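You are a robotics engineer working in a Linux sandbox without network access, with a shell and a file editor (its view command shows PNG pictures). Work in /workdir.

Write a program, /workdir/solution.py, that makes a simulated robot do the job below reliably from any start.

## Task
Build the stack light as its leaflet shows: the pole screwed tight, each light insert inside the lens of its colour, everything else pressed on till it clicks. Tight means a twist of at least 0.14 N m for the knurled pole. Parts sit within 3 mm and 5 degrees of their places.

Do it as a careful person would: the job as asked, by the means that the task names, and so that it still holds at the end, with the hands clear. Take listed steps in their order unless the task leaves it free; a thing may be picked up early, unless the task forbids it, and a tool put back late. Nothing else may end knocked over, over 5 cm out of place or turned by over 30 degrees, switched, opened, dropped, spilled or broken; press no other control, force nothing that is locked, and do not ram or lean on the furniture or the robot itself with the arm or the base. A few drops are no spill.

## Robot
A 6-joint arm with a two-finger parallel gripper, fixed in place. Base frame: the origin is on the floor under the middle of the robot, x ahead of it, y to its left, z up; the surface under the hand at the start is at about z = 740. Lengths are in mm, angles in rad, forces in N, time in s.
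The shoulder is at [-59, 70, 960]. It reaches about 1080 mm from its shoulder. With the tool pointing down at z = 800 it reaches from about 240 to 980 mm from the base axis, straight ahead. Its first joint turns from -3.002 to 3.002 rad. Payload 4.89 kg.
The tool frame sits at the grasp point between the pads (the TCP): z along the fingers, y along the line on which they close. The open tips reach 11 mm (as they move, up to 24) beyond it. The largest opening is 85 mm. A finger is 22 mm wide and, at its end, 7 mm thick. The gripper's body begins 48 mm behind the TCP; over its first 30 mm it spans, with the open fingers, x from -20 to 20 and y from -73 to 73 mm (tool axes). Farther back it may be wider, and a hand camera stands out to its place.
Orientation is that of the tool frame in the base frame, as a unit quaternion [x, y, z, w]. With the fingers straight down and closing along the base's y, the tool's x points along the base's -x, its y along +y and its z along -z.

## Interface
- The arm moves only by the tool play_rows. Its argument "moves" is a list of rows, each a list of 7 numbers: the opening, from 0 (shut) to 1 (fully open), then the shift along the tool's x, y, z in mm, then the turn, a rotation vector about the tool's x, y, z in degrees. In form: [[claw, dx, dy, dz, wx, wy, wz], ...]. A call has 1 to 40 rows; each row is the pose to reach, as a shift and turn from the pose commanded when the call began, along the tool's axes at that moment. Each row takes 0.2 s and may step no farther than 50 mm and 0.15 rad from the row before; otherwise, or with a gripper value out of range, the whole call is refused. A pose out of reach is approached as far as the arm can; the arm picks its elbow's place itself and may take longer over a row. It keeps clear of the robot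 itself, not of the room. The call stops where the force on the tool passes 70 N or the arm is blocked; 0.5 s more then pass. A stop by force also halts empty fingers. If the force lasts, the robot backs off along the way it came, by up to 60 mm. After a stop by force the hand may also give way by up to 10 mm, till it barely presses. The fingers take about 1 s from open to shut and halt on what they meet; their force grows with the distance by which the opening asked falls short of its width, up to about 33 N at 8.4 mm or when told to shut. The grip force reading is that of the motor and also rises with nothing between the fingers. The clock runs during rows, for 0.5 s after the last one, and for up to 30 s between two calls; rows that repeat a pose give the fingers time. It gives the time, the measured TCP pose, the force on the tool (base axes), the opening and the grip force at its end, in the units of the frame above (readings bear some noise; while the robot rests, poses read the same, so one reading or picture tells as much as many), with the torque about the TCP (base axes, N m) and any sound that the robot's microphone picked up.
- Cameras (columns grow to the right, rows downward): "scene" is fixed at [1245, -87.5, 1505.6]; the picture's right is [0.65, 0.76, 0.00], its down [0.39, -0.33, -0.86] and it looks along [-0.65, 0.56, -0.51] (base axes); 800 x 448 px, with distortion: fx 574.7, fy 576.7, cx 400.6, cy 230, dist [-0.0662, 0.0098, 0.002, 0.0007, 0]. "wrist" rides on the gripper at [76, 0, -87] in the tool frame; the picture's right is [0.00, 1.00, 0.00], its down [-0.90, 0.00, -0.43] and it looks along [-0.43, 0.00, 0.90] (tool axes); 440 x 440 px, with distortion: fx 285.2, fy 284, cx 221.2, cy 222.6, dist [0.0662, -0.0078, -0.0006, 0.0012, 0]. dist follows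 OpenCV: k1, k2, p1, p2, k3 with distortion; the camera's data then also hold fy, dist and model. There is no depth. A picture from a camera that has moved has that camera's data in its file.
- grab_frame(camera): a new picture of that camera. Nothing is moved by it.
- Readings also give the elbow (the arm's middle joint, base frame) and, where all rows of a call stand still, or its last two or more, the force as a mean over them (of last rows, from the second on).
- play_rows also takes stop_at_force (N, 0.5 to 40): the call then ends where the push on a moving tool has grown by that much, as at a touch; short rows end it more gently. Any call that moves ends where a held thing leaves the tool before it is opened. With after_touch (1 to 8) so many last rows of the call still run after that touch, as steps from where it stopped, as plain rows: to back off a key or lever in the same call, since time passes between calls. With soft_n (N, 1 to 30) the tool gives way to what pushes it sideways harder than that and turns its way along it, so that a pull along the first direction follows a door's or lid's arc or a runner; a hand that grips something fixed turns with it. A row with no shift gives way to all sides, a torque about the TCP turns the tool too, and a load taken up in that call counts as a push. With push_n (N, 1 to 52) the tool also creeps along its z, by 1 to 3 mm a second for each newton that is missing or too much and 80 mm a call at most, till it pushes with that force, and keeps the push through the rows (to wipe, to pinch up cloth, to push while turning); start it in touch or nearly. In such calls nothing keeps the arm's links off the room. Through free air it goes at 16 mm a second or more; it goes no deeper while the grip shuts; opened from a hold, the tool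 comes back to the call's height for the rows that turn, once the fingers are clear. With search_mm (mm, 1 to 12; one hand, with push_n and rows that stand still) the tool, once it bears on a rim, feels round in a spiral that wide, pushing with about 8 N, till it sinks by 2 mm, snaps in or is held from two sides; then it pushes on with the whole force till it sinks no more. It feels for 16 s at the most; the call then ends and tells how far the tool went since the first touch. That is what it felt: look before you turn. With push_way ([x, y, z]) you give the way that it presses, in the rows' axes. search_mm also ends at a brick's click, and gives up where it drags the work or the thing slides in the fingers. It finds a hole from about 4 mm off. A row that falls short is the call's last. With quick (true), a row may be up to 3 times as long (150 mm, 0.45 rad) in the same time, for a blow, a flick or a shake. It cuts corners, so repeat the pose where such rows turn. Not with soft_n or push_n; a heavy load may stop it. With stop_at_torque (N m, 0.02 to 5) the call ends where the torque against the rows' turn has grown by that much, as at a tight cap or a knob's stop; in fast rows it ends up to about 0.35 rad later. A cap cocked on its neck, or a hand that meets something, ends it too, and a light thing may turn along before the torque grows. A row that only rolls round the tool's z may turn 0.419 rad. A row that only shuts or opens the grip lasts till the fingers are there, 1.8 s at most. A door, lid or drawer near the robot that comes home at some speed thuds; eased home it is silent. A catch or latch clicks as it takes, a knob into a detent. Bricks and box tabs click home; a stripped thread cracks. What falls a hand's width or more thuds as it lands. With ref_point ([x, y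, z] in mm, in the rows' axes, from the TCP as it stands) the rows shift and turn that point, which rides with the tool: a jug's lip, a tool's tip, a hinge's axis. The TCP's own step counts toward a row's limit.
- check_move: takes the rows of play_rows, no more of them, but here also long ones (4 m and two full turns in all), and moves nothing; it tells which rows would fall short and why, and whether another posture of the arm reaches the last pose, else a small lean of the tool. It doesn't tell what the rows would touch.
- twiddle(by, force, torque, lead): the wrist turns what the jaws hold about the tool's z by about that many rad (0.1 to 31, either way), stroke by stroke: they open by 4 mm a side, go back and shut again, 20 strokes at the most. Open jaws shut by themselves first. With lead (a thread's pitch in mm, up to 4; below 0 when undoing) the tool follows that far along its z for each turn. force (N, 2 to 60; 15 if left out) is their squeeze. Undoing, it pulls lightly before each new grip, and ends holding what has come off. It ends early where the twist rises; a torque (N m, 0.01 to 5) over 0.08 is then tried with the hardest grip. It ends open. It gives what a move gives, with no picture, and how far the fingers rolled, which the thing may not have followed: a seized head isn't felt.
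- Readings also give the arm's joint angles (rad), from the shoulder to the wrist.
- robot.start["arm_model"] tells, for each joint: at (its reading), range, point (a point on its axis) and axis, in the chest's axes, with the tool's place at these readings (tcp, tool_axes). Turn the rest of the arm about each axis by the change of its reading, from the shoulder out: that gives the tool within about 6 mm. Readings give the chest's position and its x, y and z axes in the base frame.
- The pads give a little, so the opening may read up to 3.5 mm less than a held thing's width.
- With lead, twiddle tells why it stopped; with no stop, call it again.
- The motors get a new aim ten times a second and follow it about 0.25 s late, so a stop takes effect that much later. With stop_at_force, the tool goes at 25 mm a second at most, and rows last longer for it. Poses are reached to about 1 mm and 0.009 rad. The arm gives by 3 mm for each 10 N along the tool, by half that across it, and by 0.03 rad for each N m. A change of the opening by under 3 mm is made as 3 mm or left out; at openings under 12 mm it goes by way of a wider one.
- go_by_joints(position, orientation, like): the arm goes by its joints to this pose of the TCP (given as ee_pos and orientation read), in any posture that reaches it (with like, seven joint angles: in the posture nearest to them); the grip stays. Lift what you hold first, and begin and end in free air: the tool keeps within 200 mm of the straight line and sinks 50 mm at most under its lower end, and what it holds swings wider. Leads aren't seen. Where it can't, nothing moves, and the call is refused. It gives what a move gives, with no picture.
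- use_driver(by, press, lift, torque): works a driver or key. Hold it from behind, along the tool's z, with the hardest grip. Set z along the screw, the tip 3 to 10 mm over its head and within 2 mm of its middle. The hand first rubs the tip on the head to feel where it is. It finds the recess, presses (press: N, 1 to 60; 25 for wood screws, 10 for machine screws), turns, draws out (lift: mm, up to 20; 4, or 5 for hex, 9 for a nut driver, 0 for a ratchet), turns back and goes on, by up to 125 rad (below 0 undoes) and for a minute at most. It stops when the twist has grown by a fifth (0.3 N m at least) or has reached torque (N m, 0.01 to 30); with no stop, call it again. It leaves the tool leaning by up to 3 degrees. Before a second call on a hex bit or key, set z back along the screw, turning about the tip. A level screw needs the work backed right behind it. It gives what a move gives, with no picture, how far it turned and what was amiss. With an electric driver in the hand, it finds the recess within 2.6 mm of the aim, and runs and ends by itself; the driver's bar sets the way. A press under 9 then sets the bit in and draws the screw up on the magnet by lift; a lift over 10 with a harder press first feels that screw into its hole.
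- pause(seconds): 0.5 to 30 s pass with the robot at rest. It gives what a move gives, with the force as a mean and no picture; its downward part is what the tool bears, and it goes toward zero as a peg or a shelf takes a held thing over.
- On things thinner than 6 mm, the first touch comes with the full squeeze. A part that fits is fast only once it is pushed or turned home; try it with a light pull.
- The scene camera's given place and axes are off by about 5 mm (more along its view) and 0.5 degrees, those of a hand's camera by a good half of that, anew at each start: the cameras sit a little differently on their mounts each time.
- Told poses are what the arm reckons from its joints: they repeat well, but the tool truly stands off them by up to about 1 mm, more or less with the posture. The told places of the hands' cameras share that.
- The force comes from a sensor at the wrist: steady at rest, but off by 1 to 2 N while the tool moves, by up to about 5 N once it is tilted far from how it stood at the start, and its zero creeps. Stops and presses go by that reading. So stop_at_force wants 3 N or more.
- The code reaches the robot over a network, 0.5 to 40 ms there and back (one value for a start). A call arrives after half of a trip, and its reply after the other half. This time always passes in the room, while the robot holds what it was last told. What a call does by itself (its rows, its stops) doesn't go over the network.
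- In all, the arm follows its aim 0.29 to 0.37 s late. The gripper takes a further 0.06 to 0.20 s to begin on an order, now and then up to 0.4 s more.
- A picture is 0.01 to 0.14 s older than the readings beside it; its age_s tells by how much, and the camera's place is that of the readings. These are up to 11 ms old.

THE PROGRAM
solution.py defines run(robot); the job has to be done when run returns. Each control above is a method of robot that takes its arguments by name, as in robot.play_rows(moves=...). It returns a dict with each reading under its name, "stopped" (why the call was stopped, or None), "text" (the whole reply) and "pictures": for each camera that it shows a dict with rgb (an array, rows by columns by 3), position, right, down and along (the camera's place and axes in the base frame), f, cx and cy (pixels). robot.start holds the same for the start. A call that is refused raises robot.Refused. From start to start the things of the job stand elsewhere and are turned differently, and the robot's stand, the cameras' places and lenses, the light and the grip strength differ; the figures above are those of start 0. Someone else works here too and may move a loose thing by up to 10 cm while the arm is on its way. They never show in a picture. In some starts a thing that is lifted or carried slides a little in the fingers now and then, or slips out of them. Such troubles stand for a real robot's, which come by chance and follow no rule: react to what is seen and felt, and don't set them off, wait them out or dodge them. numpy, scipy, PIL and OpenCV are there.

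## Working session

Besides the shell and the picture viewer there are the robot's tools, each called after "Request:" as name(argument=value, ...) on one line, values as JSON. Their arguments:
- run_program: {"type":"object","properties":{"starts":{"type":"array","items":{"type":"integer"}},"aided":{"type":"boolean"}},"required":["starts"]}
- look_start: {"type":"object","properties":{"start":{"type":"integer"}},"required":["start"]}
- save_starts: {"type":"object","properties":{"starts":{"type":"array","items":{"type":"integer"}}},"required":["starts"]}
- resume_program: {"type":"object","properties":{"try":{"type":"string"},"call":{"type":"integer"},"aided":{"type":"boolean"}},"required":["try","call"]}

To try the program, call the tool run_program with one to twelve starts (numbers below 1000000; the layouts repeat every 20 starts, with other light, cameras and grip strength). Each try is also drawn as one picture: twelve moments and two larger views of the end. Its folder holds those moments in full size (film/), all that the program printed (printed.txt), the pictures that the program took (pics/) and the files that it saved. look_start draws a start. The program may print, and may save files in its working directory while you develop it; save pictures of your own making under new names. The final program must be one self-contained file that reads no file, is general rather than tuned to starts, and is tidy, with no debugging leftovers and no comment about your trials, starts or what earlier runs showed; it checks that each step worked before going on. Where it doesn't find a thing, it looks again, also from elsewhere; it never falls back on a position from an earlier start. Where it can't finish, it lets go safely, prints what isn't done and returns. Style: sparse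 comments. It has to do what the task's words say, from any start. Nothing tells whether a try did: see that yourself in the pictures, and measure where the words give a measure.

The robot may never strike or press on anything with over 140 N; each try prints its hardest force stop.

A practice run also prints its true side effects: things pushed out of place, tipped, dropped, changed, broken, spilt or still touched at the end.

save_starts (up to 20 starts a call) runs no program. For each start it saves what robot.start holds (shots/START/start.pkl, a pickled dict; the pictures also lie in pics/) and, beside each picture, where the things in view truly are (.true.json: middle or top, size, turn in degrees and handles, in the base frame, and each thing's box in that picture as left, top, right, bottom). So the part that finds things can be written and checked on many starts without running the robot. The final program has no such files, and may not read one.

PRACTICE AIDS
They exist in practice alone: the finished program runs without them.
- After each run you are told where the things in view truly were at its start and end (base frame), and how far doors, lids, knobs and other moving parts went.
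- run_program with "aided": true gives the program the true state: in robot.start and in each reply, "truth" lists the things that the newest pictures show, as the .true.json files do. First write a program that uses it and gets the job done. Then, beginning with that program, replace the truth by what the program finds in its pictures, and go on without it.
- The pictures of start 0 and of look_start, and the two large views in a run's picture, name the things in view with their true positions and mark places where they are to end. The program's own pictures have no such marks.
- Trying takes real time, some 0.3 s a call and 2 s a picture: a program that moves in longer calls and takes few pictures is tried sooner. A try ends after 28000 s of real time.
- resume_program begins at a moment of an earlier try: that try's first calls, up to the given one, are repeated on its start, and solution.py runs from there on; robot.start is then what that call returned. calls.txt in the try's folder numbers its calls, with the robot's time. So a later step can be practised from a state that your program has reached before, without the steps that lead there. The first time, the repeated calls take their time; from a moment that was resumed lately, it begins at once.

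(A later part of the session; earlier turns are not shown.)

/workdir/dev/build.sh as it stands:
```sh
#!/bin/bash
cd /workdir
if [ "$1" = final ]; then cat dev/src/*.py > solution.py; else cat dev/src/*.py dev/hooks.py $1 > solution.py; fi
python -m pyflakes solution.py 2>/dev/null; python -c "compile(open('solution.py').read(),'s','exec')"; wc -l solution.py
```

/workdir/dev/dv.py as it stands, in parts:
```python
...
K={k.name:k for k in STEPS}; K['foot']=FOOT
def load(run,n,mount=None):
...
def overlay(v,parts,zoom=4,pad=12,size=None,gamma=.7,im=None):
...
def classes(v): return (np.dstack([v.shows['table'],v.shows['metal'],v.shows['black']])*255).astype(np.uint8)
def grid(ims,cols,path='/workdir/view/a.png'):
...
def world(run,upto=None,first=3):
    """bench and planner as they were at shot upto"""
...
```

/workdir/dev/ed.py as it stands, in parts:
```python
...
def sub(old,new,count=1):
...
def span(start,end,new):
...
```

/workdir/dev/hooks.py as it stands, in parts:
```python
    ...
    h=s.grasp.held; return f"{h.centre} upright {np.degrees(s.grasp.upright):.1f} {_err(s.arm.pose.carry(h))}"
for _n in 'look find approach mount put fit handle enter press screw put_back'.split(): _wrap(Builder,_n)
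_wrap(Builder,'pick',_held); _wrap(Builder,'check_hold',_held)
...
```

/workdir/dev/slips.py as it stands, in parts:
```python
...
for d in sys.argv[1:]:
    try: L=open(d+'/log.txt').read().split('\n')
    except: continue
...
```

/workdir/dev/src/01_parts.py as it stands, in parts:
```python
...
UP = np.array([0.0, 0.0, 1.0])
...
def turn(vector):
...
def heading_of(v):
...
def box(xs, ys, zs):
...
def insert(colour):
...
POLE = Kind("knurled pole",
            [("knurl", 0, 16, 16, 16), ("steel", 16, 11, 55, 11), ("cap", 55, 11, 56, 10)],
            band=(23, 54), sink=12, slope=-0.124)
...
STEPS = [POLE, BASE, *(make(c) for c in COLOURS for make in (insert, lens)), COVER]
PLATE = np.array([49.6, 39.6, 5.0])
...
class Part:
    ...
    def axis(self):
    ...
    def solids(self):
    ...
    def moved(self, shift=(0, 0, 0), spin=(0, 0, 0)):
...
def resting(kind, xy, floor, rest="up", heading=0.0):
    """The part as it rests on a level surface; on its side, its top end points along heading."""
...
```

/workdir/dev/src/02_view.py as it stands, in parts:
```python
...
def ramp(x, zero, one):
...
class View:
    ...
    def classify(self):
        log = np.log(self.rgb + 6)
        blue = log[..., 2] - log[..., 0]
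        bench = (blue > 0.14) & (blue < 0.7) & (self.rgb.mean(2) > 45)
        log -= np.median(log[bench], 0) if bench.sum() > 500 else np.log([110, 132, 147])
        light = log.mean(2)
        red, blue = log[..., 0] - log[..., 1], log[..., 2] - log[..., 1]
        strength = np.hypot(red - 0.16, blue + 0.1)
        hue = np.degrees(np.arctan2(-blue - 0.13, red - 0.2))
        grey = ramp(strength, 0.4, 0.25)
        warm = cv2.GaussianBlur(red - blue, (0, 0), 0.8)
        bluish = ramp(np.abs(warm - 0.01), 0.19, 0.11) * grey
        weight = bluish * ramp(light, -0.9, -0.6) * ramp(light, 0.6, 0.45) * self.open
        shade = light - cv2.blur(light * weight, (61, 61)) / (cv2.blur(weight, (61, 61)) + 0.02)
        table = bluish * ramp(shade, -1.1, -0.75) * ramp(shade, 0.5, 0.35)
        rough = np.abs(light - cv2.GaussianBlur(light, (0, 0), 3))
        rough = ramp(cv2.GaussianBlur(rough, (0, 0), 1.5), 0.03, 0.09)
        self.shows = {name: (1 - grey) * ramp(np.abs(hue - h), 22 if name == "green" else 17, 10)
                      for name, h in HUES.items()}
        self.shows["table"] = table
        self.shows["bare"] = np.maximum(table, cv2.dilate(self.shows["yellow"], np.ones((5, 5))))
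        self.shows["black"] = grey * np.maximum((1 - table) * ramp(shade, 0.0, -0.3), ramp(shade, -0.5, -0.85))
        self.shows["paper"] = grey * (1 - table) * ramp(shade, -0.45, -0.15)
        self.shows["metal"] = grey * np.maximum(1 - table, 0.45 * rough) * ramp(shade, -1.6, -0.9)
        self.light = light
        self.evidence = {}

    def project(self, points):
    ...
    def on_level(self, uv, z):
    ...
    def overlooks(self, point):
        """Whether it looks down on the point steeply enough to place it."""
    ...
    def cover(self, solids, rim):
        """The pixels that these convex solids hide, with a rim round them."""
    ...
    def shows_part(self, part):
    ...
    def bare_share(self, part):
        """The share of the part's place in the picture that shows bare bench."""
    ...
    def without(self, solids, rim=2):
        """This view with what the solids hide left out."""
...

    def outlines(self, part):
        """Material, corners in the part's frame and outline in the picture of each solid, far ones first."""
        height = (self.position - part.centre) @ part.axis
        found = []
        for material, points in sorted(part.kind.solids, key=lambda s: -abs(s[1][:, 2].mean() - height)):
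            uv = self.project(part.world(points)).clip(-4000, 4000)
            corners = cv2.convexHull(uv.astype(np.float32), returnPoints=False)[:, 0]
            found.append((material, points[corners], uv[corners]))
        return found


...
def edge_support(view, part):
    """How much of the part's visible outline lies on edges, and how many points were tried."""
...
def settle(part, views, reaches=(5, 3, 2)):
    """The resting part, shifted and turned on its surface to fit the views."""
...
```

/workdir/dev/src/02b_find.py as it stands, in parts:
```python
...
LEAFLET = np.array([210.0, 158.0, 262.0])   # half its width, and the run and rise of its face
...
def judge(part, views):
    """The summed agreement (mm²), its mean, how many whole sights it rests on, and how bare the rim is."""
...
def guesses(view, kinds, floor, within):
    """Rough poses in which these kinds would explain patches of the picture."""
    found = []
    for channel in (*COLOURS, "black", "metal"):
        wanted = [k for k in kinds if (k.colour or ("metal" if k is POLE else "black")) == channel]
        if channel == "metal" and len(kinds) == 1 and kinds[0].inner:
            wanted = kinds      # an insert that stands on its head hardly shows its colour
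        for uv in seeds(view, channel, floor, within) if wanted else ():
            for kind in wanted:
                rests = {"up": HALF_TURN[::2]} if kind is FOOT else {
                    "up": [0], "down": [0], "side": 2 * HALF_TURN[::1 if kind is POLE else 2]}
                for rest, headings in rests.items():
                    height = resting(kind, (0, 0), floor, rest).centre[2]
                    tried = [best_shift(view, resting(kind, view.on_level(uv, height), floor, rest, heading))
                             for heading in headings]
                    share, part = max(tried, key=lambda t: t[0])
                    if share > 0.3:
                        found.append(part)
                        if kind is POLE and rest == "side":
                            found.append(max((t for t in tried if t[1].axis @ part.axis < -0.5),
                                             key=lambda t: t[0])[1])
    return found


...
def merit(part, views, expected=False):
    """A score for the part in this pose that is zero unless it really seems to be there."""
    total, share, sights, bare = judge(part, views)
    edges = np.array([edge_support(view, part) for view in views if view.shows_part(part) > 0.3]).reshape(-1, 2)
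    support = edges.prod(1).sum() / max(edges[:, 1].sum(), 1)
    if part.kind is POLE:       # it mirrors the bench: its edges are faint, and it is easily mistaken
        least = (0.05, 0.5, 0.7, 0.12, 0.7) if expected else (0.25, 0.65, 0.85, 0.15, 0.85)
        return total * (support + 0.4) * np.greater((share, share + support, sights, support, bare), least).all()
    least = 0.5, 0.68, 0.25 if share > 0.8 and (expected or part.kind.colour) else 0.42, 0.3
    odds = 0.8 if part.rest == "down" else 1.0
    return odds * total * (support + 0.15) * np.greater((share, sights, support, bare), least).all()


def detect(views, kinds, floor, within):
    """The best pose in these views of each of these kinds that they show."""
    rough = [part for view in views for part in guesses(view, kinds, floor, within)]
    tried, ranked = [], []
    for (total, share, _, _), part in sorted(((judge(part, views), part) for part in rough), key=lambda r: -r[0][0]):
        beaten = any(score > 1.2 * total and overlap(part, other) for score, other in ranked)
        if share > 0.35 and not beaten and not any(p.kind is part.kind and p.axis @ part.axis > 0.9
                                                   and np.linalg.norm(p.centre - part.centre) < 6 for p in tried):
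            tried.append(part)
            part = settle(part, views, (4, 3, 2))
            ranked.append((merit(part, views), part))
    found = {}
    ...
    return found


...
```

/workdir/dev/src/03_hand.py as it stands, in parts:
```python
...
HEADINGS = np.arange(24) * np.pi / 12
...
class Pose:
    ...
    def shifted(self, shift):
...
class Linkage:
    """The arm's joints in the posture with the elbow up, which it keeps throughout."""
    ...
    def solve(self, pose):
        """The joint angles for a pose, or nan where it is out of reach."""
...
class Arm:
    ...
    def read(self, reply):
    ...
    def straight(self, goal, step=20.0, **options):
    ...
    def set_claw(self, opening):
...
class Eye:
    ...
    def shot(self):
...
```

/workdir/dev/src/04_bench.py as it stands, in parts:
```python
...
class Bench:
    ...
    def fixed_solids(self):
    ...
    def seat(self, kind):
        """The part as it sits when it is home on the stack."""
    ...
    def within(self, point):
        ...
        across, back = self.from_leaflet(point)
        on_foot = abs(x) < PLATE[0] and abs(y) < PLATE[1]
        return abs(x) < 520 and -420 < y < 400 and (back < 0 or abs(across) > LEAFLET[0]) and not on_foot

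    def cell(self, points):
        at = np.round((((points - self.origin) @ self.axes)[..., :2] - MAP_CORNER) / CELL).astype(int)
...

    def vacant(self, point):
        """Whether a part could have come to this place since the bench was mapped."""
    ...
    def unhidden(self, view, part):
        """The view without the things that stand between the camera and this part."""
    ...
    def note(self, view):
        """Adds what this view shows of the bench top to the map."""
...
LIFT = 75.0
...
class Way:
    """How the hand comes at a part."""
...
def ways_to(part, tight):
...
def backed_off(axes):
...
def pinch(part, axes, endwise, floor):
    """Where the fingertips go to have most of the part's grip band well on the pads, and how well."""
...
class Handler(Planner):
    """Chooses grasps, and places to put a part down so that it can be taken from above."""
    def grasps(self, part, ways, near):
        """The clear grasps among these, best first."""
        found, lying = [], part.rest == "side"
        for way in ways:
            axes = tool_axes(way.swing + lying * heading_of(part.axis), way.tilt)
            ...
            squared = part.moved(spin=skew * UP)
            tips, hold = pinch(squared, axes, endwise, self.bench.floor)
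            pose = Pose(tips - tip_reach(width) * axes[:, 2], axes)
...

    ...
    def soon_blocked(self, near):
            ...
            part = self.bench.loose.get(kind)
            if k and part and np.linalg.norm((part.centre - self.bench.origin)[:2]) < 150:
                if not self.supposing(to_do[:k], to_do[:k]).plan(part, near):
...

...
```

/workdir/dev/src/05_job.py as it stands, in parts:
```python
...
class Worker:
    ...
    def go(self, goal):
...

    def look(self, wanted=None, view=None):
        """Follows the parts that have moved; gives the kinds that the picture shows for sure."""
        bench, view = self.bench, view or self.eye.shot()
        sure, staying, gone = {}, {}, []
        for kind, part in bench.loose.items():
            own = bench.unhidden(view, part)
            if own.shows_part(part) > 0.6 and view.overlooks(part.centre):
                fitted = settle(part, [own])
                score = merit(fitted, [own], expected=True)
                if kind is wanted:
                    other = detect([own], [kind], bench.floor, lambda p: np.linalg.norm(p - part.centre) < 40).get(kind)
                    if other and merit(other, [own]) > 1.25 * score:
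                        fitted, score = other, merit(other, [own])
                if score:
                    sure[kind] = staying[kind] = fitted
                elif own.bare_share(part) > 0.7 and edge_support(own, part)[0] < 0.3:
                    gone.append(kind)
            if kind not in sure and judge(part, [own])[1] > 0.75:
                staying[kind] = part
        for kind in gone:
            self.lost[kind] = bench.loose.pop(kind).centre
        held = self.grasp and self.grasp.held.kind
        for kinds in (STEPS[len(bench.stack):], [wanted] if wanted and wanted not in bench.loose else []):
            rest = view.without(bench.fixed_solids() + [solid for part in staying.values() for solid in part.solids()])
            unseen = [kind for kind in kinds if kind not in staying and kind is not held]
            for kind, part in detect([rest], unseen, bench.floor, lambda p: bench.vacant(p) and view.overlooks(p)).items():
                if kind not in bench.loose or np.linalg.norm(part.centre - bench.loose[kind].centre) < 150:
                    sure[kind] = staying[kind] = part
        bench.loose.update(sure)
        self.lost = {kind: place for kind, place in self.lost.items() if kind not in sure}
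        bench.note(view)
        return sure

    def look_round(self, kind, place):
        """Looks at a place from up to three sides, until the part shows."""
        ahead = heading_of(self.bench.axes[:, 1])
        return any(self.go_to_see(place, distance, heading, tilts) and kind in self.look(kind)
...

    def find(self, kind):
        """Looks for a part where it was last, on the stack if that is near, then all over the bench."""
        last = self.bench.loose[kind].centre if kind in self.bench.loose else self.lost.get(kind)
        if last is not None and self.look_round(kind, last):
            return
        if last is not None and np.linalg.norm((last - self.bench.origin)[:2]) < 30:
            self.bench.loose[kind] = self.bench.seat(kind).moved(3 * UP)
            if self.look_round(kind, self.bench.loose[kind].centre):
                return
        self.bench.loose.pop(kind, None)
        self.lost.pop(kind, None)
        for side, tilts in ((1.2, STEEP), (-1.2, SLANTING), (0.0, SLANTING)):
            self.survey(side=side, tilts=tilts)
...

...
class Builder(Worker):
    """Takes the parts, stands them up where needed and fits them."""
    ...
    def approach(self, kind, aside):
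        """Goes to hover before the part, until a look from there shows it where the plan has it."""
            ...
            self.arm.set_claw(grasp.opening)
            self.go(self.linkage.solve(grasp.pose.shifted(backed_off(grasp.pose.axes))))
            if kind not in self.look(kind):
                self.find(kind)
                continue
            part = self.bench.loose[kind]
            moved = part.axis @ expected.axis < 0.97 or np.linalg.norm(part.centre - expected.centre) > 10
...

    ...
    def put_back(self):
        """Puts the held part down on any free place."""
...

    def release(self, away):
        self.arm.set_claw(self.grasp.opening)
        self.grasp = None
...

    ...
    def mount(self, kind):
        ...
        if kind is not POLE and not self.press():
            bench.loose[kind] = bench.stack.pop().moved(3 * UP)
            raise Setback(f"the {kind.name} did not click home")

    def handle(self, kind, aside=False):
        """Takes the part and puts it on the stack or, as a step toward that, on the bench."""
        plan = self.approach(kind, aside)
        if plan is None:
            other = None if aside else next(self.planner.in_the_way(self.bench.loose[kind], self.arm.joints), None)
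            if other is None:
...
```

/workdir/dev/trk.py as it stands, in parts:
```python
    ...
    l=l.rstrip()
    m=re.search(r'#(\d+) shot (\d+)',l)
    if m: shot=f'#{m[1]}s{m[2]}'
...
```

View /workdir/view/a.png

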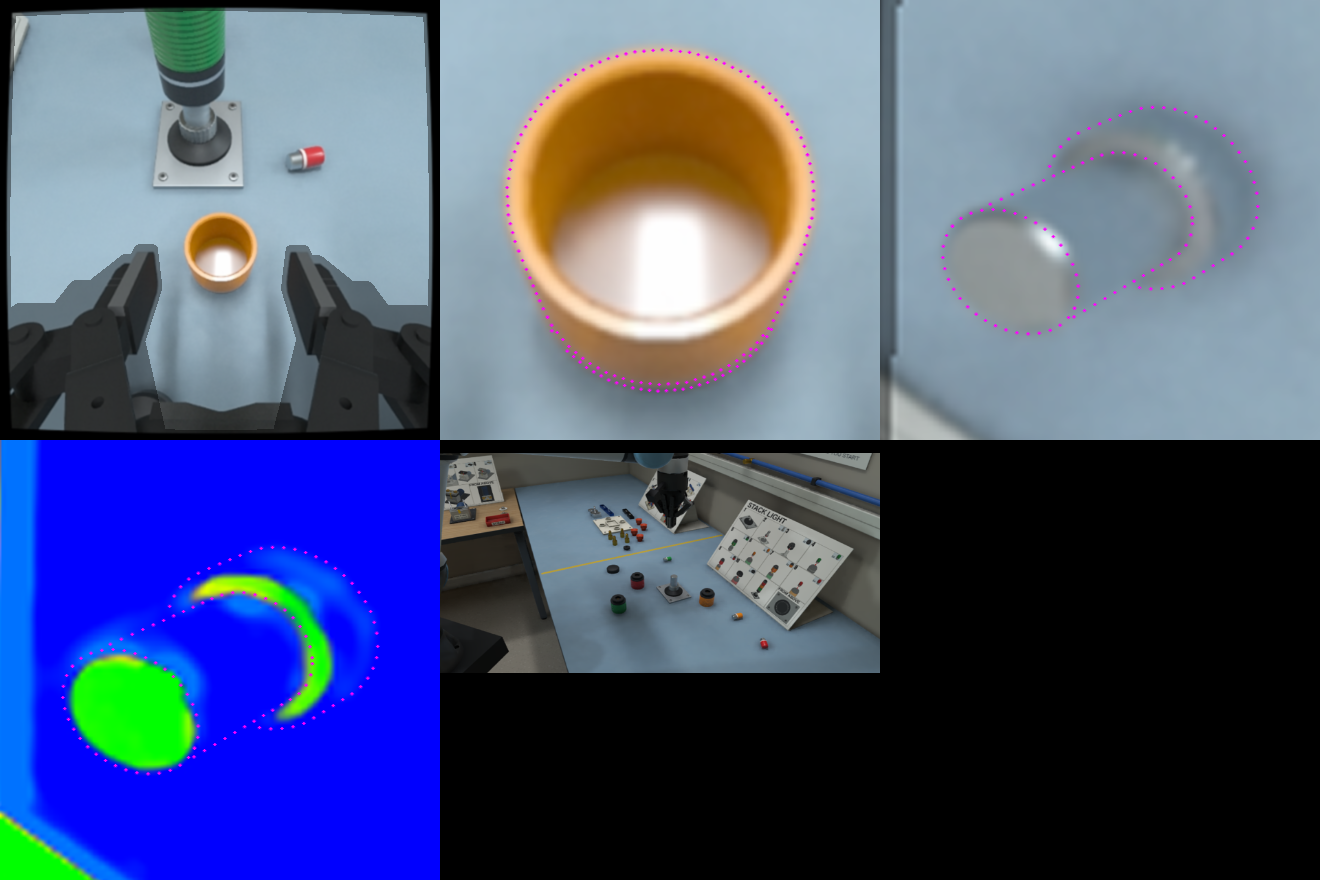

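```bash
cd /workdir && cp -r dev/src dev/src_v1 && cat > /tmp/e1.py <<'EOF'
import sys; sys.path.insert(0,'dev')
from ed import *
sub('''        self.light = light
''','''        self.light, self.grey = light, grey
''')
sub('''    def outlines(self, part):
''','''    def with_bare(self, solid):
        """This view with the light, plain face of this solid counted as bare bench."""
        view, face = copy.copy(self), self.cover([solid], 2) * self.open
        if face.any():
            plain = face * self.grey * ramp(self.light - np.percentile(self.light[face > 0], 80), -0.42, -0.25)
            view.shows = {name: shows + plain * ((name in ("table", "bare")) - shows)
                          for name, shows in self.shows.items()}
            view.evidence = {}
        return view

    def outlines(self, part):
''')
EOF
python /tmp/e1.py; cat > /tmp/m.py <<'EOF'
import sys; sys.path.insert(0,'/workdir/dev')
from dv import *
ims=[]
def last(s): return len(glob.glob(f'/workdir/runs/023_start{s}/shot*.pkl'))
for s,k in ((63,49),(63,64),(64,17),(64,18),(64,20),(65,last(65)-20),(65,last(65)-19),(66,69),(68,31),(69,27),(62,4),(62,5),(67,6),(67,7),(65,5)):
    v=load(f'/workdir/runs/023_start{s}',k); f=load(f'/workdir/runs/023_start{s}',16).foot
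    w=v.with_bare(f.solids()[0])
    ims.append(overlay(v,[f],size=230,pad=25)); ims.append(overlay(w,[f],size=230,pad=25,im=classes(w)))
grid(ims,6)
EOF
python /tmp/m.py
```

```text
(no output)
```

View /workdir/view/a.png

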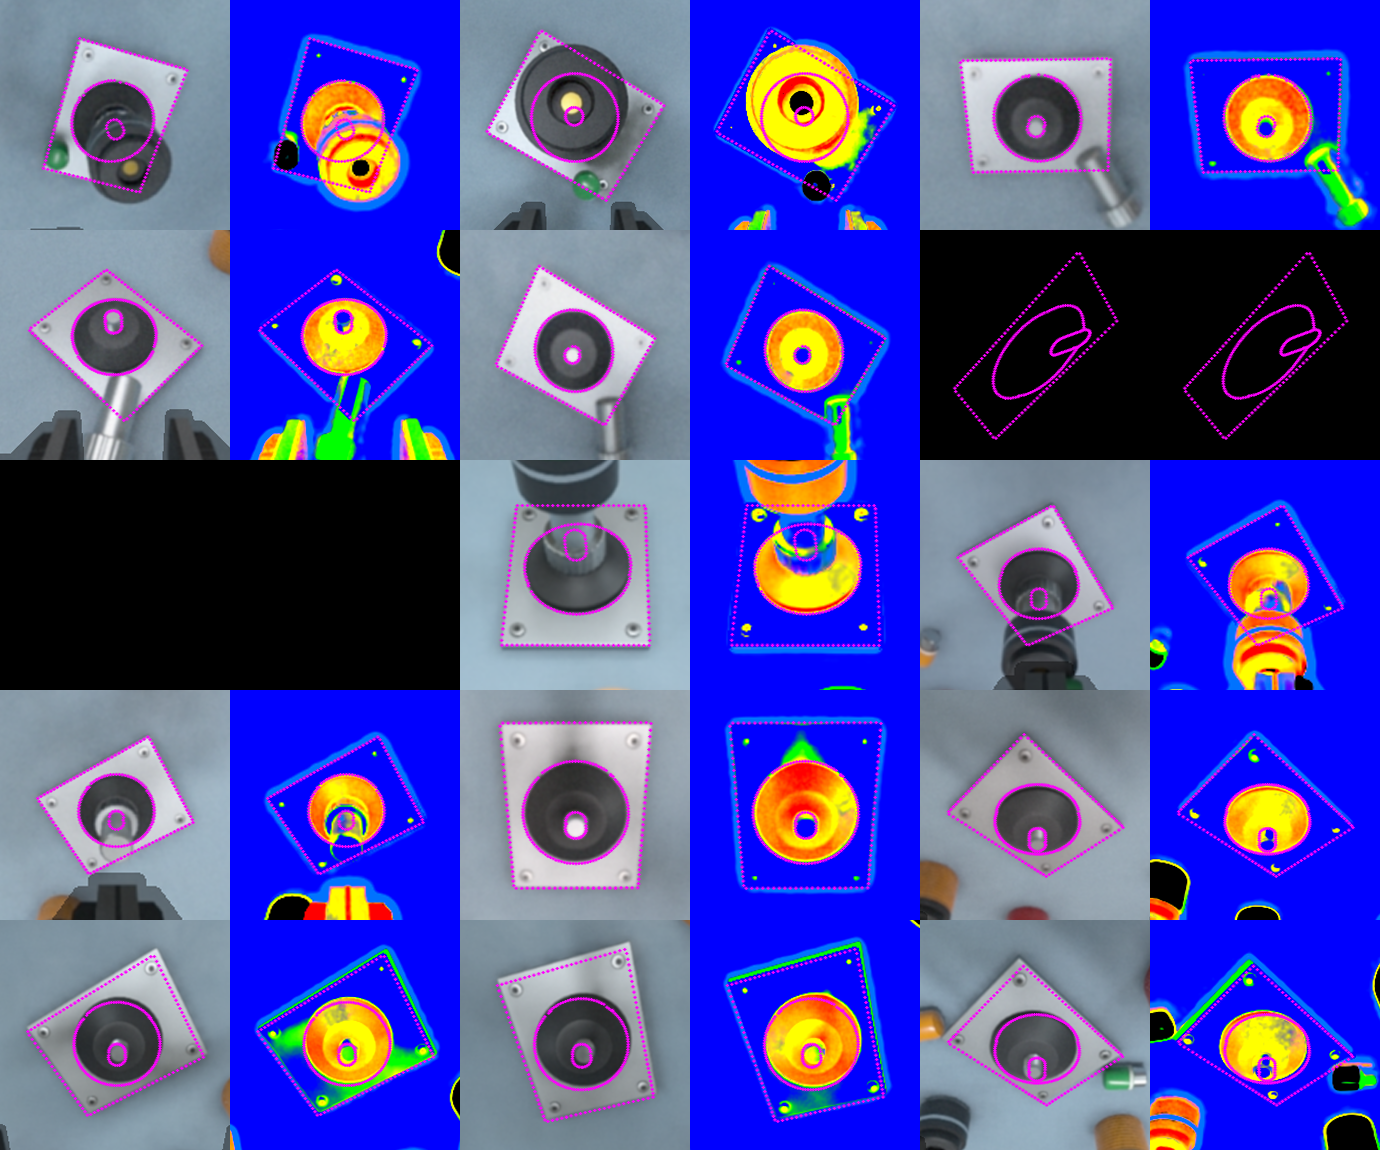

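```bash
cd /workdir && cat > /tmp/e1.py <<'EOF'
import sys; sys.path.insert(0,'dev')
from ed import *
# glare and faint poles
sub('''    least = 0.5, 0.68, 0.25 if share > 0.8 and (expected or part.kind.colour) else 0.42, 0.3
''','''    easy = expected or part.kind.colour
    least = 0.25 if easy and support > 0.6 else 0.5, 0.68, 0.25 if easy and share > 0.8 else 0.42, 0.3
''')
sub('''                    if share > 0.3:
                        found.append(part)''','''                    if share > (0.2 if kind is POLE else 0.3):
                        found.append(part)''')
sub('''        if share > 0.35 and not beaten and not any(p.kind is part.kind and p.axis @ part.axis > 0.9
                                                   and np.linalg.norm(p.centre - part.centre) < 6 for p in tried):
''','''        again = any(p.kind is part.kind and p.axis @ part.axis > 0.9 and np.linalg.norm(p.centre - part.centre) < 6
                    for p in tried)
        if share > (0.2 if part.kind is POLE else 0.35) and not beaten and not again:
''')
# the plate as a place to rest
sub('''        on_foot = abs(x) < PLATE[0] and abs(y) < PLATE[1]
        return abs(x) < 520 and -420 < y < 400 and (back < 0 or abs(across) > LEAFLET[0]) and not on_foot
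''','''        return abs(x) < 520 and -420 < y < 400 and (back < 0 or abs(across) > LEAFLET[0]) and np.hypot(x, y) > 30

    def from_foot(self, point):
        return np.linalg.norm((point - self.origin)[:2])

    def ground(self, points):
        """The height of the bench, or of the foot's plate, under these points."""
        on_plate = (np.abs((points - self.origin) @ self.axes)[..., :2] < PLATE[:2] - 3).all(-1)
        return self.floor + (PLATE[2] + 1) * on_plate

    def propped(self, part, view):
        """The part that this view shows, raised and tipped as far as it rests on the foot's plate."""
        flat = resting(part.kind, part.centre, self.floor, part.rest, heading_of(part.axis))
        skin = np.vstack([np.linspace(*np.split(solid, 2), 5).reshape(-1, 3) for solid in flat.solids()]) - flat.centre
        if self.ground(flat.centre + skin).max() == self.floor and abs(part.centre[2] - flat.centre[2]) < 0.1:
            return part
        tips = box(np.linspace(-0.24, 0.24, 17), np.linspace(-0.24, 0.24, 17), [0])
        skin = skin @ np.swapaxes(turn(tips), 1, 2)
        heights = (self.ground(flat.centre + skin) - skin[..., 2]).max(1)
        best = (heights + np.linalg.norm(tips, axis=1)).argmin()
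        centre = view.on_level(view.project(part.centre), heights[best])
        return settle(replace(flat.moved(spin=tips[best]), centre=centre), [view], (3, 2))
''')
sub('''        found, lying = [], part.rest == "side"
''','''        found, lying, floor = [], part.rest == "side", self.bench.ground(part.world(part.kind.hull)).max()
''')
sub("pinch(squared, axes, endwise, self.bench.floor)","pinch(squared, axes, endwise, floor)")
sub("if k and part and np.linalg.norm((part.centre - self.bench.origin)[:2]) < 150:","if k and part and self.bench.from_foot(part.centre) < 150:")
span('''    def look(self, wanted=None''','''    def look_round''','''    def look(self, wanted=None, view=None):
        """Follows the parts that have moved; gives the kinds that the picture shows for sure."""
        bench, taken = self.bench, view or self.eye.shot()
        view = taken.with_bare(bench.foot.solids()[0])
        sure, staying, gone = {}, {}, []
        for kind, part in bench.loose.items():
            own = bench.unhidden(view, part)
            if own.shows_part(part) > 0.6 and view.overlooks(part.centre):
                fitted = settle(part, [own])
                score = merit(fitted, [own], expected=True)
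                if kind is wanted:
                    other = detect([own], [kind], bench.floor, lambda p: np.linalg.norm(p - part.centre) < 40).get(kind)
                    if other and merit(other, [own]) > 1.25 * score:
                        fitted, score = other, merit(other, [own])
                if score:
                    sure[kind] = staying[kind] = bench.propped(fitted, own)
                elif own.bare_share(part) > 0.7 and edge_support(own, part)[0] < 0.3:
                    gone.append(kind)
            if kind not in sure and judge(part, [own])[1] > 0.75:
                staying[kind] = part
        for kind in gone:
            self.lost[kind] = bench.loose.pop(kind).centre
        held = self.grasp and self.grasp.held.kind
        for kinds in (STEPS[len(bench.stack):], [wanted] if wanted and wanted not in bench.loose else []):
            rest = view.without(bench.fixed_solids()[1:] + [s for part in staying.values() for s in part.solids()])
            unseen = [kind for kind in kinds if kind not in staying and kind is not held]
            found = detect([rest], unseen, bench.floor, lambda p: bench.vacant(p) and view.overlooks(p))
            for kind, part in found.items():
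                if kind not in bench.loose or np.linalg.norm(part.centre - bench.loose[kind].centre) < 150:
                    sure[kind] = staying[kind] = bench.propped(part, rest)
        bench.loose.update(sure)
        self.lost = {kind: place for kind, place in self.lost.items() if kind not in sure}
        bench.note(taken)
        return sure

''')
span('''    def find(self, kind):''','''        for side, tilts in ((1.2''','''    def find(self, kind):
        """Looks for a part where it was last, round the foot, then all over the bench."""
        last = self.bench.loose[kind].centre if kind in self.bench.loose else self.lost.get(kind)
        if last is not None and self.look_round(kind, last):
            return
        self.bench.loose.pop(kind, None)
        self.lost.pop(kind, None)
        if last is not None and 40 < self.bench.from_foot(last) < 200 and self.look_round(kind, self.bench.origin):
            return
''')
sub('''            self.go(self.linkage.solve(grasp.pose.shifted(backed_off(grasp.pose.axes))))
            if kind not in self.look(kind):
                self.find(kind)
                continue
''','''            hover = self.linkage.solve(grasp.pose.shifted(backed_off(grasp.pose.axes)))
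            self.go(hover)
            if kind not in self.look(kind):
                self.find(kind)
                if tries < 2:
                    continue
                self.go(hover)
''')
sub('''    def release(self, away):
''','''    def take_off(self, kind):
        """Feels for a part that has stayed loose on top of the stack, and puts it down on the bench."""
        arm = self.arm
        part = self.bench.seat(kind).moved(max(4 + kind.sink - kind.band[0], 0) * UP)
        for grasp in self.planner.grasps(part, [Way(swing, 0, 80 - kind.width) for swing in HEADINGS], arm.joints)[:1]:
            arm.set_claw(grasp.opening)
            self.go(self.linkage.solve(grasp.pose.shifted(LIFT * UP)))
            arm.straight(grasp.pose, step=4.5, stop_at_force=4)
            arm.set_claw(kind.width - 7.5)      # too wide to catch the part below
            if arm.opening > arm.claw + 2.5:
                arm.set_claw(0)
                self.grasp = replace(grasp, width=min(arm.opening, kind.width))
                del self.lost[kind]
            arm.straight(grasp.pose.shifted(LIFT * UP), step=6)
        if self.grasp:
            self.put_back()

    def release(self, away):
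''')
sub('''            bench.loose[kind] = bench.stack.pop().moved(3 * UP)
''','''            bench.stack.pop()
            self.lost[kind] = bench.origin
''')
sub('''        plan = self.approach(kind, aside)
        if plan is None:
            other =''','''        if not aside and kind in self.lost and self.bench.from_foot(self.lost[kind]) < 55:
            self.take_off(kind)
        plan = self.approach(kind, aside)
        if plan is None:
            other =''')
sub("'look find approach mount put fit handle enter press screw put_back'","'look find approach mount put fit handle enter press screw put_back take_off'")
EOF
python /tmp/e1.py; dev/build.sh
cat > dev/t_look.py <<'EOF'
import sys; sys.path.insert(0,'/workdir/dev')
from dv import *
def nm(k): return {'terminal base':'black terminal base','top cover':'black top cover'}.get(k.name,k.name)
def relook(d,k,name,drop=True,B=None):
    v=load(d,k)
    if B is None: B,H,_=world(d,k)
    w=Builder.__new__(Builder); w.bench=B; w.grasp=None; w.lost={}; B.loose=dict(v.loose)
    if drop: B.loose.pop(K[name],None)
    r=w.look(K[name],v); p=r.get(K[name]); t={x['name']:x for x in v.s['truth']}.get(nm(K[name]))
    return v,p,t,B
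if __name__=='__main__':
    ims=[]
    for s,name,ks in ((63,'green light insert',(49,50,51,64,65,66)),(64,'knurled pole',(17,18,19,20,21)),(65,'knurled pole',(23,24,63,64,65)),(66,'orange lens',(69,70))):
        for k in ks:
            d=f'/workdir/runs/023_start{s}'; v,p,t,B=relook(d,k,name)
            txt=f'{p.rest} err {p.centre-t["centre"]} tilt {np.degrees(np.arccos(p.axis[2])):.0f}' if p else '-'
            if p:
                H=Handler(Linkage(pickle.load(open(d+'/start.pkl','rb'))),B); near=H.linkage.solve(v.tool)
                pl=H.plan(p,near) or H.plan(p,near,ways_to(p,True)); txt+=f' plan {pl and (pl[0].way,pl[2])}'
            print(s,k,t and (t['centre'],t['tilt']),txt)
EOF
python dev/t_look.py
```

```text
1753 solution.py
63 49 ([291.0, 609.0, 762.0], 0) up err [0.23 0.58 0.  ] tilt 0 plan (Way(swing=np.float64(2.356194490192345), tilt=0.85, play=14.0, margin=3.0), 'up')
63 50 ([291.0, 609.0, 762.0], 0) up err [-0.12  0.82  0.  ] tilt 0 plan (Way(swing=np.float64(2.356194490192345), tilt=0.85, play=14.0, margin=3.0), 'up')
63 51 ([291.0, 609.0, 762.0], 0) up err [0.52 0.77 0.  ] tilt 0 plan (Way(swing=np.float64(2.356194490192345), tilt=0.85, play=14.0, margin=3.0), 'up')
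63 64 ([291.0, 609.0, 762.0], 0) up err [0.54 0.43 0.  ] tilt 0 plan (Way(swing=np.float64(2.356194490192345), tilt=0.85, play=14.0, margin=3.0), 'up')
63 65 ([291.0, 609.0, 762.0], 0) side err [-4.63 -0.31 -7.  ] tilt 90 plan (Way(swing=np.float64(1.8307963267948966), tilt=0.85, play=8.0, margin=0.5), 'side')
63 66 ([291.0, 609.0, 762.0], 0) up err [-0.07  0.29  0.  ] tilt 0 plan (Way(swing=np.float64(2.356194490192345), tilt=0.85, play=14.0, margin=3.0), 'up')
64 17 ([317.0, 678.0, 757.0], 89) side err [ 1.07  0.78 -0.37] tilt 89 plan (Way(swing=np.float64(3.141592653589793), tilt=0.0, play=14.0, margin=3.0), 'side')
64 18 ([317.0, 678.0, 757.0], 89) side err [ 1.47 -0.32 -0.37] tilt 89 plan (Way(swing=np.float64(3.141592653589793), tilt=0.3, play=14.0, margin=3.0), 'side')
64 19 ([317.0, 678.0, 757.0], 89) side err [ 1.09  0.82 -0.39] tilt 89 plan (Way(swing=np.float64(3.141592653589793), tilt=0.0, play=14.0, margin=3.0), 'side')
64 20 ([326.0, 685.0, 757.0], 88) side err [ 0.14  0.07 -0.41] tilt 89 plan (Way(swing=np.float64(3.141592653589793), tilt=0.0, play=14.0, margin=3.0), 'side')
64 21 ([326.0, 685.0, 757.0], 88) side err [ 0.67 -1.34 -0.42] tilt 89 plan (Way(swing=np.float64(3.141592653589793), tilt=0.3, play=14.0, margin=3.0), 'side')
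65 23 ([549.0, 711.0, 768.0], 0) up err [-1.56  0.22 -0.  ] tilt 0 plan (Way(swing=np.float64(2.356194490192345), tilt=0.0, play=14.0, margin=3.0), None)
65 24 ([549.0, 711.0, 768.0], 0) up err [-1.02  0.06 -0.  ] tilt 0 plan (Way(swing=np.float64(3.665191429188092), tilt=0.0, play=14.0, margin=3.0), None)
65 63 ([408.0, 610.0, 774.0], 0) -
65 64 ([408.0, 610.0, 774.0], 0) -
65 65 ([408.0, 610.0, 774.0], 0) -
66 69 ([200.0, 605.0, 766.0], 180) -
66 70 ([200.0, 605.0, 766.0], 180) down err [-0.36 -0.21  0.  ] tilt 180 plan (Way(swing=np.float64(3.141592653589793), tilt=0.85, play=14.0, margin=3.0), 'side')
```

```bash
cd /workdir && n=$(grep -n "slipped" runs/023_start65/log.txt | tail -1 | cut -d: -f1); tail -n +$n runs/023_start65/log.txt | grep -o "shot [0-9]*" | tr '\n' ' '; cat > /tmp/m.py <<'EOF'
import sys; sys.path.insert(0,'/workdir/dev')
from t_look import *
v,p,t,B=relook('/workdir/runs/023_start66',69,'orange lens',False); print('66',p and p.centre)
import re
d='/workdir/runs/023_start65'; L=open(d+'/log.txt').read(); k0=int(re.search(r'shot (\d+)',L[L.rindex('slipped'):])[1]); ims=[]
for k in range(k0,k0+9):
    v,p,t,B=relook(d,k,'knurled pole'); q=resting(POLE,t['centre'],746)
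    w=v.with_bare(B.foot.solids()[0]).without(B.fixed_solids()[1:]); f=settle(q,[w])
    print(k,p and (p.rest,p.centre-t['centre']),'| true: seen %.2f'%w.shows_part(q),np.round(judge(f,[w]),2),np.round(edge_support(w,f),2),merit(f,[w]))
    if v.shows_part(q)>0.5: ims+= [overlay(v,[f],size=300,pad=30),overlay(w,[f],size=300,pad=30,im=classes(w))]
grid(ims,4)
EOF
python /tmp/m.py
```

```text
shot 51 shot 52 shot 53 shot 54 shot 55 shot 56 shot 57 shot 58 shot 59 shot 60 shot 61 shot 62 shot 63 shot 64 shot 65 shot 66 shot 67 shot 68 shot 69 shot 70 shot 71 shot 72 shot 73 shot 74 shot 75 shot 76 shot 77 shot 78 shot 79 shot 80 shot 81 shot 82 shot 83 66 [199.71 604.38 766.  ]
51 None | true: seen 0.90 [175.52   0.21   0.81   0.99] [ 0.59 83.  ] 0.0
52 None | true: seen 1.00 [311.52   0.21   0.97   1.  ] [ 0.7 93. ] 0.0
53 ('side', array([ 20.4 ,   4.88, -17.4 ])) | true: seen 0.85 [465.73   0.32   0.83   1.  ] [ 0.75 70.  ] 0.0
54 ('up', array([ 1.49, -0.55, -2.42])) | true: seen 1.00 [784.76   0.65   0.99   0.99] [ 0.58 75.  ] 765.1694507719967
55 None | true: seen 1.00 [321.15   0.22   0.98   1.  ] [ 0.61 79.  ] 0.0
56 ('up', array([-1.17, -3.9 , -2.49])) | true: seen 0.97 [589.64   0.4    0.97   1.  ] [ 0.72 70.  ] 657.6566276291885
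57 ('up', array([-3.31,  1.68, -1.62])) | true: seen 1.00 [616.01   0.37   0.99   0.97] [ 0.71 93.  ] 686.3755961907622
58 None | true: seen 0.00 [0. 0. 0. 0.] [0. 0.] 0.0
59 None | true: seen 0.00 [0. 0. 0. 0.] [0. 0.] 0.0
```

View /workdir/view/a.png

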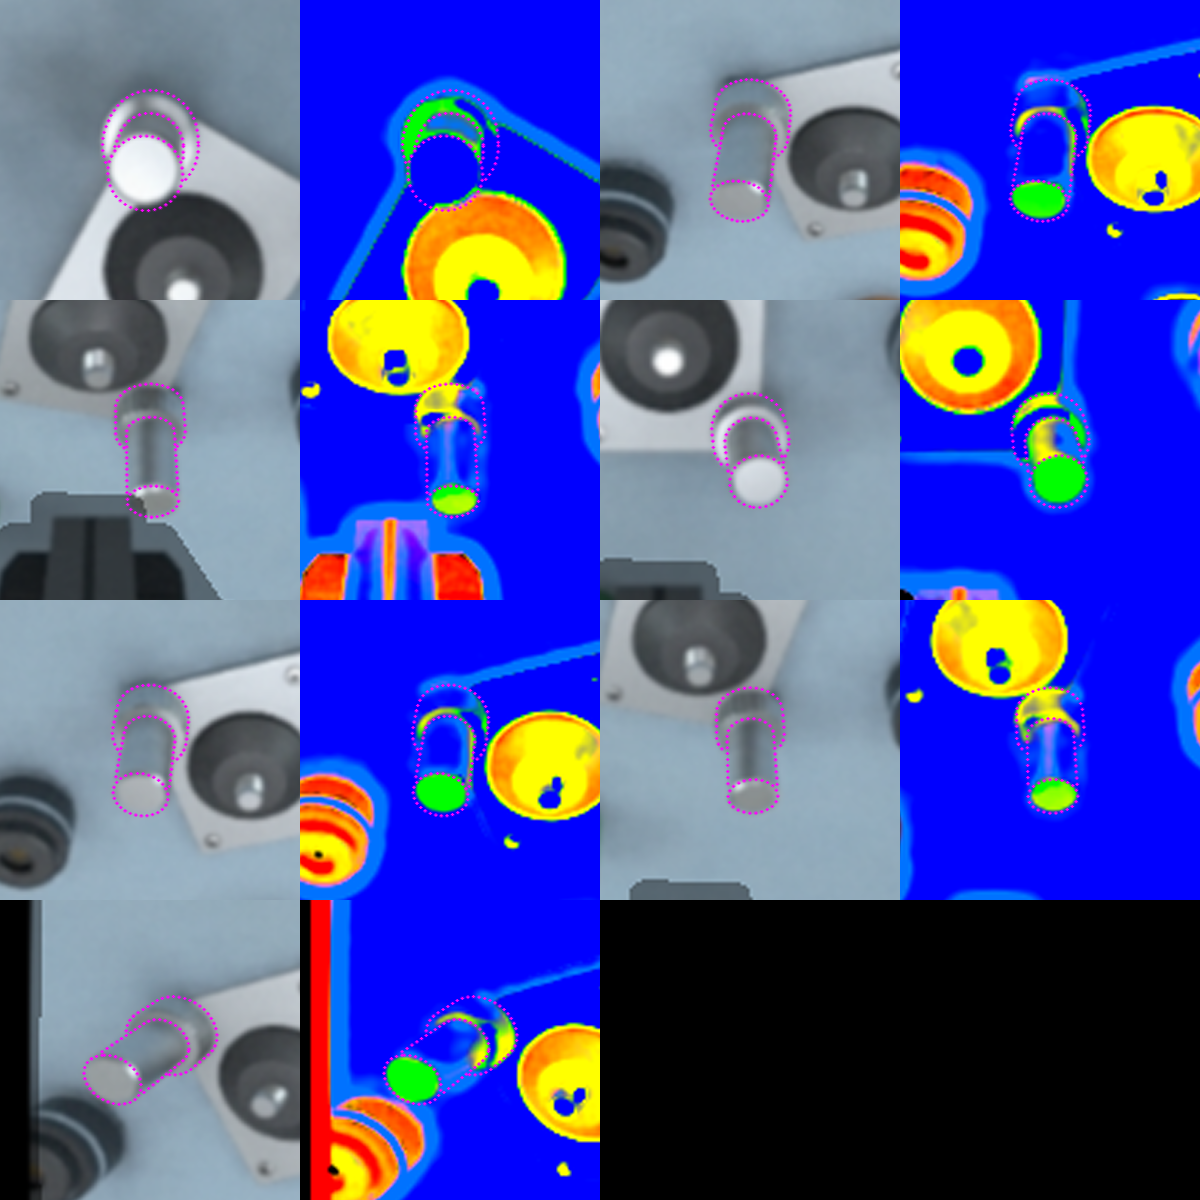

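```bash
cd /workdir && cat > /tmp/e1.py <<'EOF'
import sys; sys.path.insert(0,'dev')
from ed import *
span('''        least = (0.05, 0.5, 0.7''','''    easy = expected''','''        least = (0.15, 0.5, 0.7, 0.12, 0.7) if expected else (0.34, 0.65, 0.8, 0.15, 0.85)
        signs = share + support / 4, share + support, sights, support, bare
        return total * (support + 0.4) * np.greater(signs, least).all()
''')
span('''        flat = resting(part.kind, part.centre, self.floor''','''    def cell''','''        flat = resting(part.kind, part.centre, self.floor, part.rest, heading_of(part.axis))
        below = np.r_[part.centre[:2], self.floor]
        skin = np.vstack([np.linspace(*np.split(solid, 2), 5).reshape(-1, 3) for solid in flat.solids()]) - below
        if self.ground(below + skin).max() == self.floor and abs(part.centre[2] - flat.centre[2]) < 0.1:
            return part
        tips = box(np.linspace(-0.24, 0.24, 17), np.linspace(-0.24, 0.24, 17), [0])
        skin = skin @ np.swapaxes(turn(tips), 1, 2)
        lifts = (self.ground(below + skin) - self.floor - skin[..., 2]).max(1)
        best = (lifts + 3 * np.linalg.norm(tips, axis=1)).argmin()
        centre = view.on_level(view.project(part.centre), flat.centre[2] + lifts[best])
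        return settle(replace(flat.moved(spin=tips[best]), centre=centre), [view], (3, 2))

''')
sub("if share > (0.2 if kind is POLE else 0.3):","if share > (0.15 if kind is POLE else 0.3):")
sub("if share > (0.2 if part.kind is POLE else 0.35)","if share > (0.15 if part.kind is POLE else 0.35)")
EOF
python /tmp/e1.py; sed -i 's/(23,24,63,64,65)/(23,24,51,52,53,54,55,56,57)/' dev/t_look.py; python dev/t_look.py | cut -c1-90 | grep -v "^63"; cat dev/t_pole.py; cat dev/t_survey.py
```

```text
64 17 ([317.0, 678.0, 757.0], 89) side err [ 1.06  0.86 -0.2 ] tilt 89 plan (Way(swing=np.
64 18 ([317.0, 678.0, 757.0], 89) side err [ 1.51 -0.36 -0.2 ] tilt 89 plan (Way(swing=np.
64 19 ([317.0, 678.0, 757.0], 89) side err [ 1.04  0.84 -0.22] tilt 89 plan (Way(swing=np.
64 20 ([326.0, 685.0, 757.0], 88) side err [ 0.15  0.14 -0.33] tilt 89 plan (Way(swing=np.
64 21 ([326.0, 685.0, 757.0], 88) side err [ 0.72 -1.36 -0.33] tilt 89 plan (Way(swing=np.
65 23 ([549.0, 711.0, 768.0], 0) up err [-1.56  0.22 -0.  ] tilt 0 plan (Way(swing=np.floa
65 24 ([549.0, 711.0, 768.0], 0) up err [-1.02  0.06 -0.  ] tilt 0 plan (Way(swing=np.floa
65 51 ([408.0, 610.0, 774.0], 0) -
65 52 ([408.0, 610.0, 774.0], 0) up err [-2.98 -1.07 -1.32] tilt 14 plan (Way(swing=np.flo
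65 53 ([408.0, 610.0, 774.0], 0) up err [ 1.33 -2.14 -2.38] tilt 12 plan (Way(swing=np.flo
65 54 ([408.0, 610.0, 774.0], 0) up err [ 1.05 -0.57 -1.91] tilt 12 plan (Way(swing=np.flo
65 55 ([408.0, 610.0, 774.0], 0) up err [-2.96 -1.7  -1.32] tilt 14 plan (Way(swing=np.flo
65 56 ([408.0, 610.0, 774.0], 0) up err [-1.28 -3.71 -2.3 ] tilt 13 plan (Way(swing=np.flo
65 57 ([408.0, 610.0, 774.0], 0) up err [-3.31  1.8  -2.02] tilt 14 plan (Way(swing=np.flo
66 69 ([200.0, 605.0, 766.0], 180) -
66 70 ([200.0, 605.0, 766.0], 180) down err [-0.36 -0.21  0.  ] tilt 180 plan (Way(swing=n
import sys; sys.path.insert(0,'/workdir/dev')
from dv import *
from multiprocessing import Pool
def one(d):
    rows=[]; got={}
    for f in sorted(glob.glob(d+'/shot*.pkl')):
        s=pickle.load(open(f,'rb')); n=int(f[-7:-4])
        if s['cam']!='wrist' or not s['truth'] or not s['mount'].any() or (s['held'] and 'pole' in s['held'][0]): continue
        t=[x for x in s['truth'] if 'pole' in x['name']]
        if not t or t[0]['centre'][2]>770: continue
        t=t[0]; rest='up' if t['tilt']<10 else 'down' if t['tilt']>170 else 'side'
        if got.get(rest,0)>=(4 if rest=='side' else 12): continue
        v=load(d,n); c=np.array(t['centre'])
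        if np.linalg.norm(c-v.position)>480 or not v.overlooks(c) or v.shows_part(resting(POLE,c,740))<0.9: continue
        got[rest]=got.get(rest,0)+1
        B=Bench(v.foot,v.s['leaflet']); B.loose={k:p for k,p in v.loose.items() if k is not POLE}
        w=v.without(B.fixed_solids()+[q for p in B.loose.values() for q in p.solids()])
        if w.shows_part(resting(POLE,c,740))<0.9: continue
        C=[]
        for g in guesses(w,[POLE],740,B.within):
            g=settle(g,[w],(4,3,2)); C.append((g.rest,np.linalg.norm(g.centre-c),*judge(g,[w]),edge_support(w,g)[0]))
        true=None
        if rest!='side':
            g=settle(resting(POLE,c,740,rest),[w]); true=(rest,np.linalg.norm(g.centre-c),*judge(g,[w]),edge_support(w,g)[0],w.bare_share(g))
        rows.append(dict(d=d,n=n,rest=rest,C=C,true=true,dist=np.linalg.norm(c-v.position),steep=unit(v.position-c)[2]))
    return rows
if __name__=='__main__':
    with Pool(2) as p: R=sum(p.map(one,sorted(glob.glob('/workdir/runs/01[3469]_*'))),[])
    pickle.dump(R,open('/tmp/pole.pkl','wb')); print(len(R))
exec(open('dev/dv.py').read())
NM={'terminal base':'black terminal base','top cover':'black top cover'}
def one(d):
    if not glob.glob(d+'/truth.pkl'): return d+' -'
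    T=pickle.load(open(d+'/truth.pkl','rb')); n=len(glob.glob(d+'/shot*.pkl'))
    last=load(d,n); V=[load(d,k,last.s['mount']) for k in range(8,n+1)]
    B=Bench(last.foot,last.s['leaflet']); t=time.time(); C=[v.without(B.fixed_solids()) for v in V]
    r=detect(C[:6],STEPS,740,B.within); out=d[-3:]+f' {time.time()-t:.0f}s'
    for k in STEPS:
        p=r.get(k); tc=np.array(T[NM.get(k.name,k.name)]['centre'])
        if p is None: out+=f' |{k.name} MISSING'; continue
        e=np.linalg.norm(p.centre-tc); es=np.array([edge_support(v,p) for v in C[:6] if v.shows_part(p)>.3])
        out+=f' |{p.rest[0]} {e:.1f} {judge(p,C[:6])[1]:.2f} {judge(p,C[:6])[3]:.2f} {es.prod(1).sum()/es[:,1].sum():.2f}'
    # false positives: mask the true parts and look again, all views and single ones
    M=[v.without([s for p in r.values() for s in p.solids()],3) for v in C]
    for j,vs in enumerate([M[:6]]+[[v] for v in M]):
        for k,p in detect(vs,STEPS,740,B.within).items():
            out+=f'\n    FALSE view {j} {k.name} {p.rest} {((p.centre-B.origin)@B.axes).round()} {np.array(judge(p,vs))} {np.array([edge_support(v,p)[0] for v in vs if v.shows_part(p)>.3])}'
    for j,v in enumerate(C):
        p=r.get(POLE)
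        if p and v.shows_part(p)>.8:
            q=detect([v],[POLE],740,lambda x:np.linalg.norm(x-p.centre)<60).get(POLE)
            out+=(f'\n    pole {j}' if j==0 else f' {j}:')+(f' {np.linalg.norm(q.centre-p.centre):.1f},{np.degrees(angle_between(q.axis,p.axis)):.0f}d,{judge(q,[v])[1]:.2f},{edge_support(v,q)[0]:.2f}' if q else ' none')
    return out
from multiprocessing import Pool
with Pool(2) as P:
    for o in P.imap(one,sorted(glob.glob(sys.argv[1]))): print(o)
```

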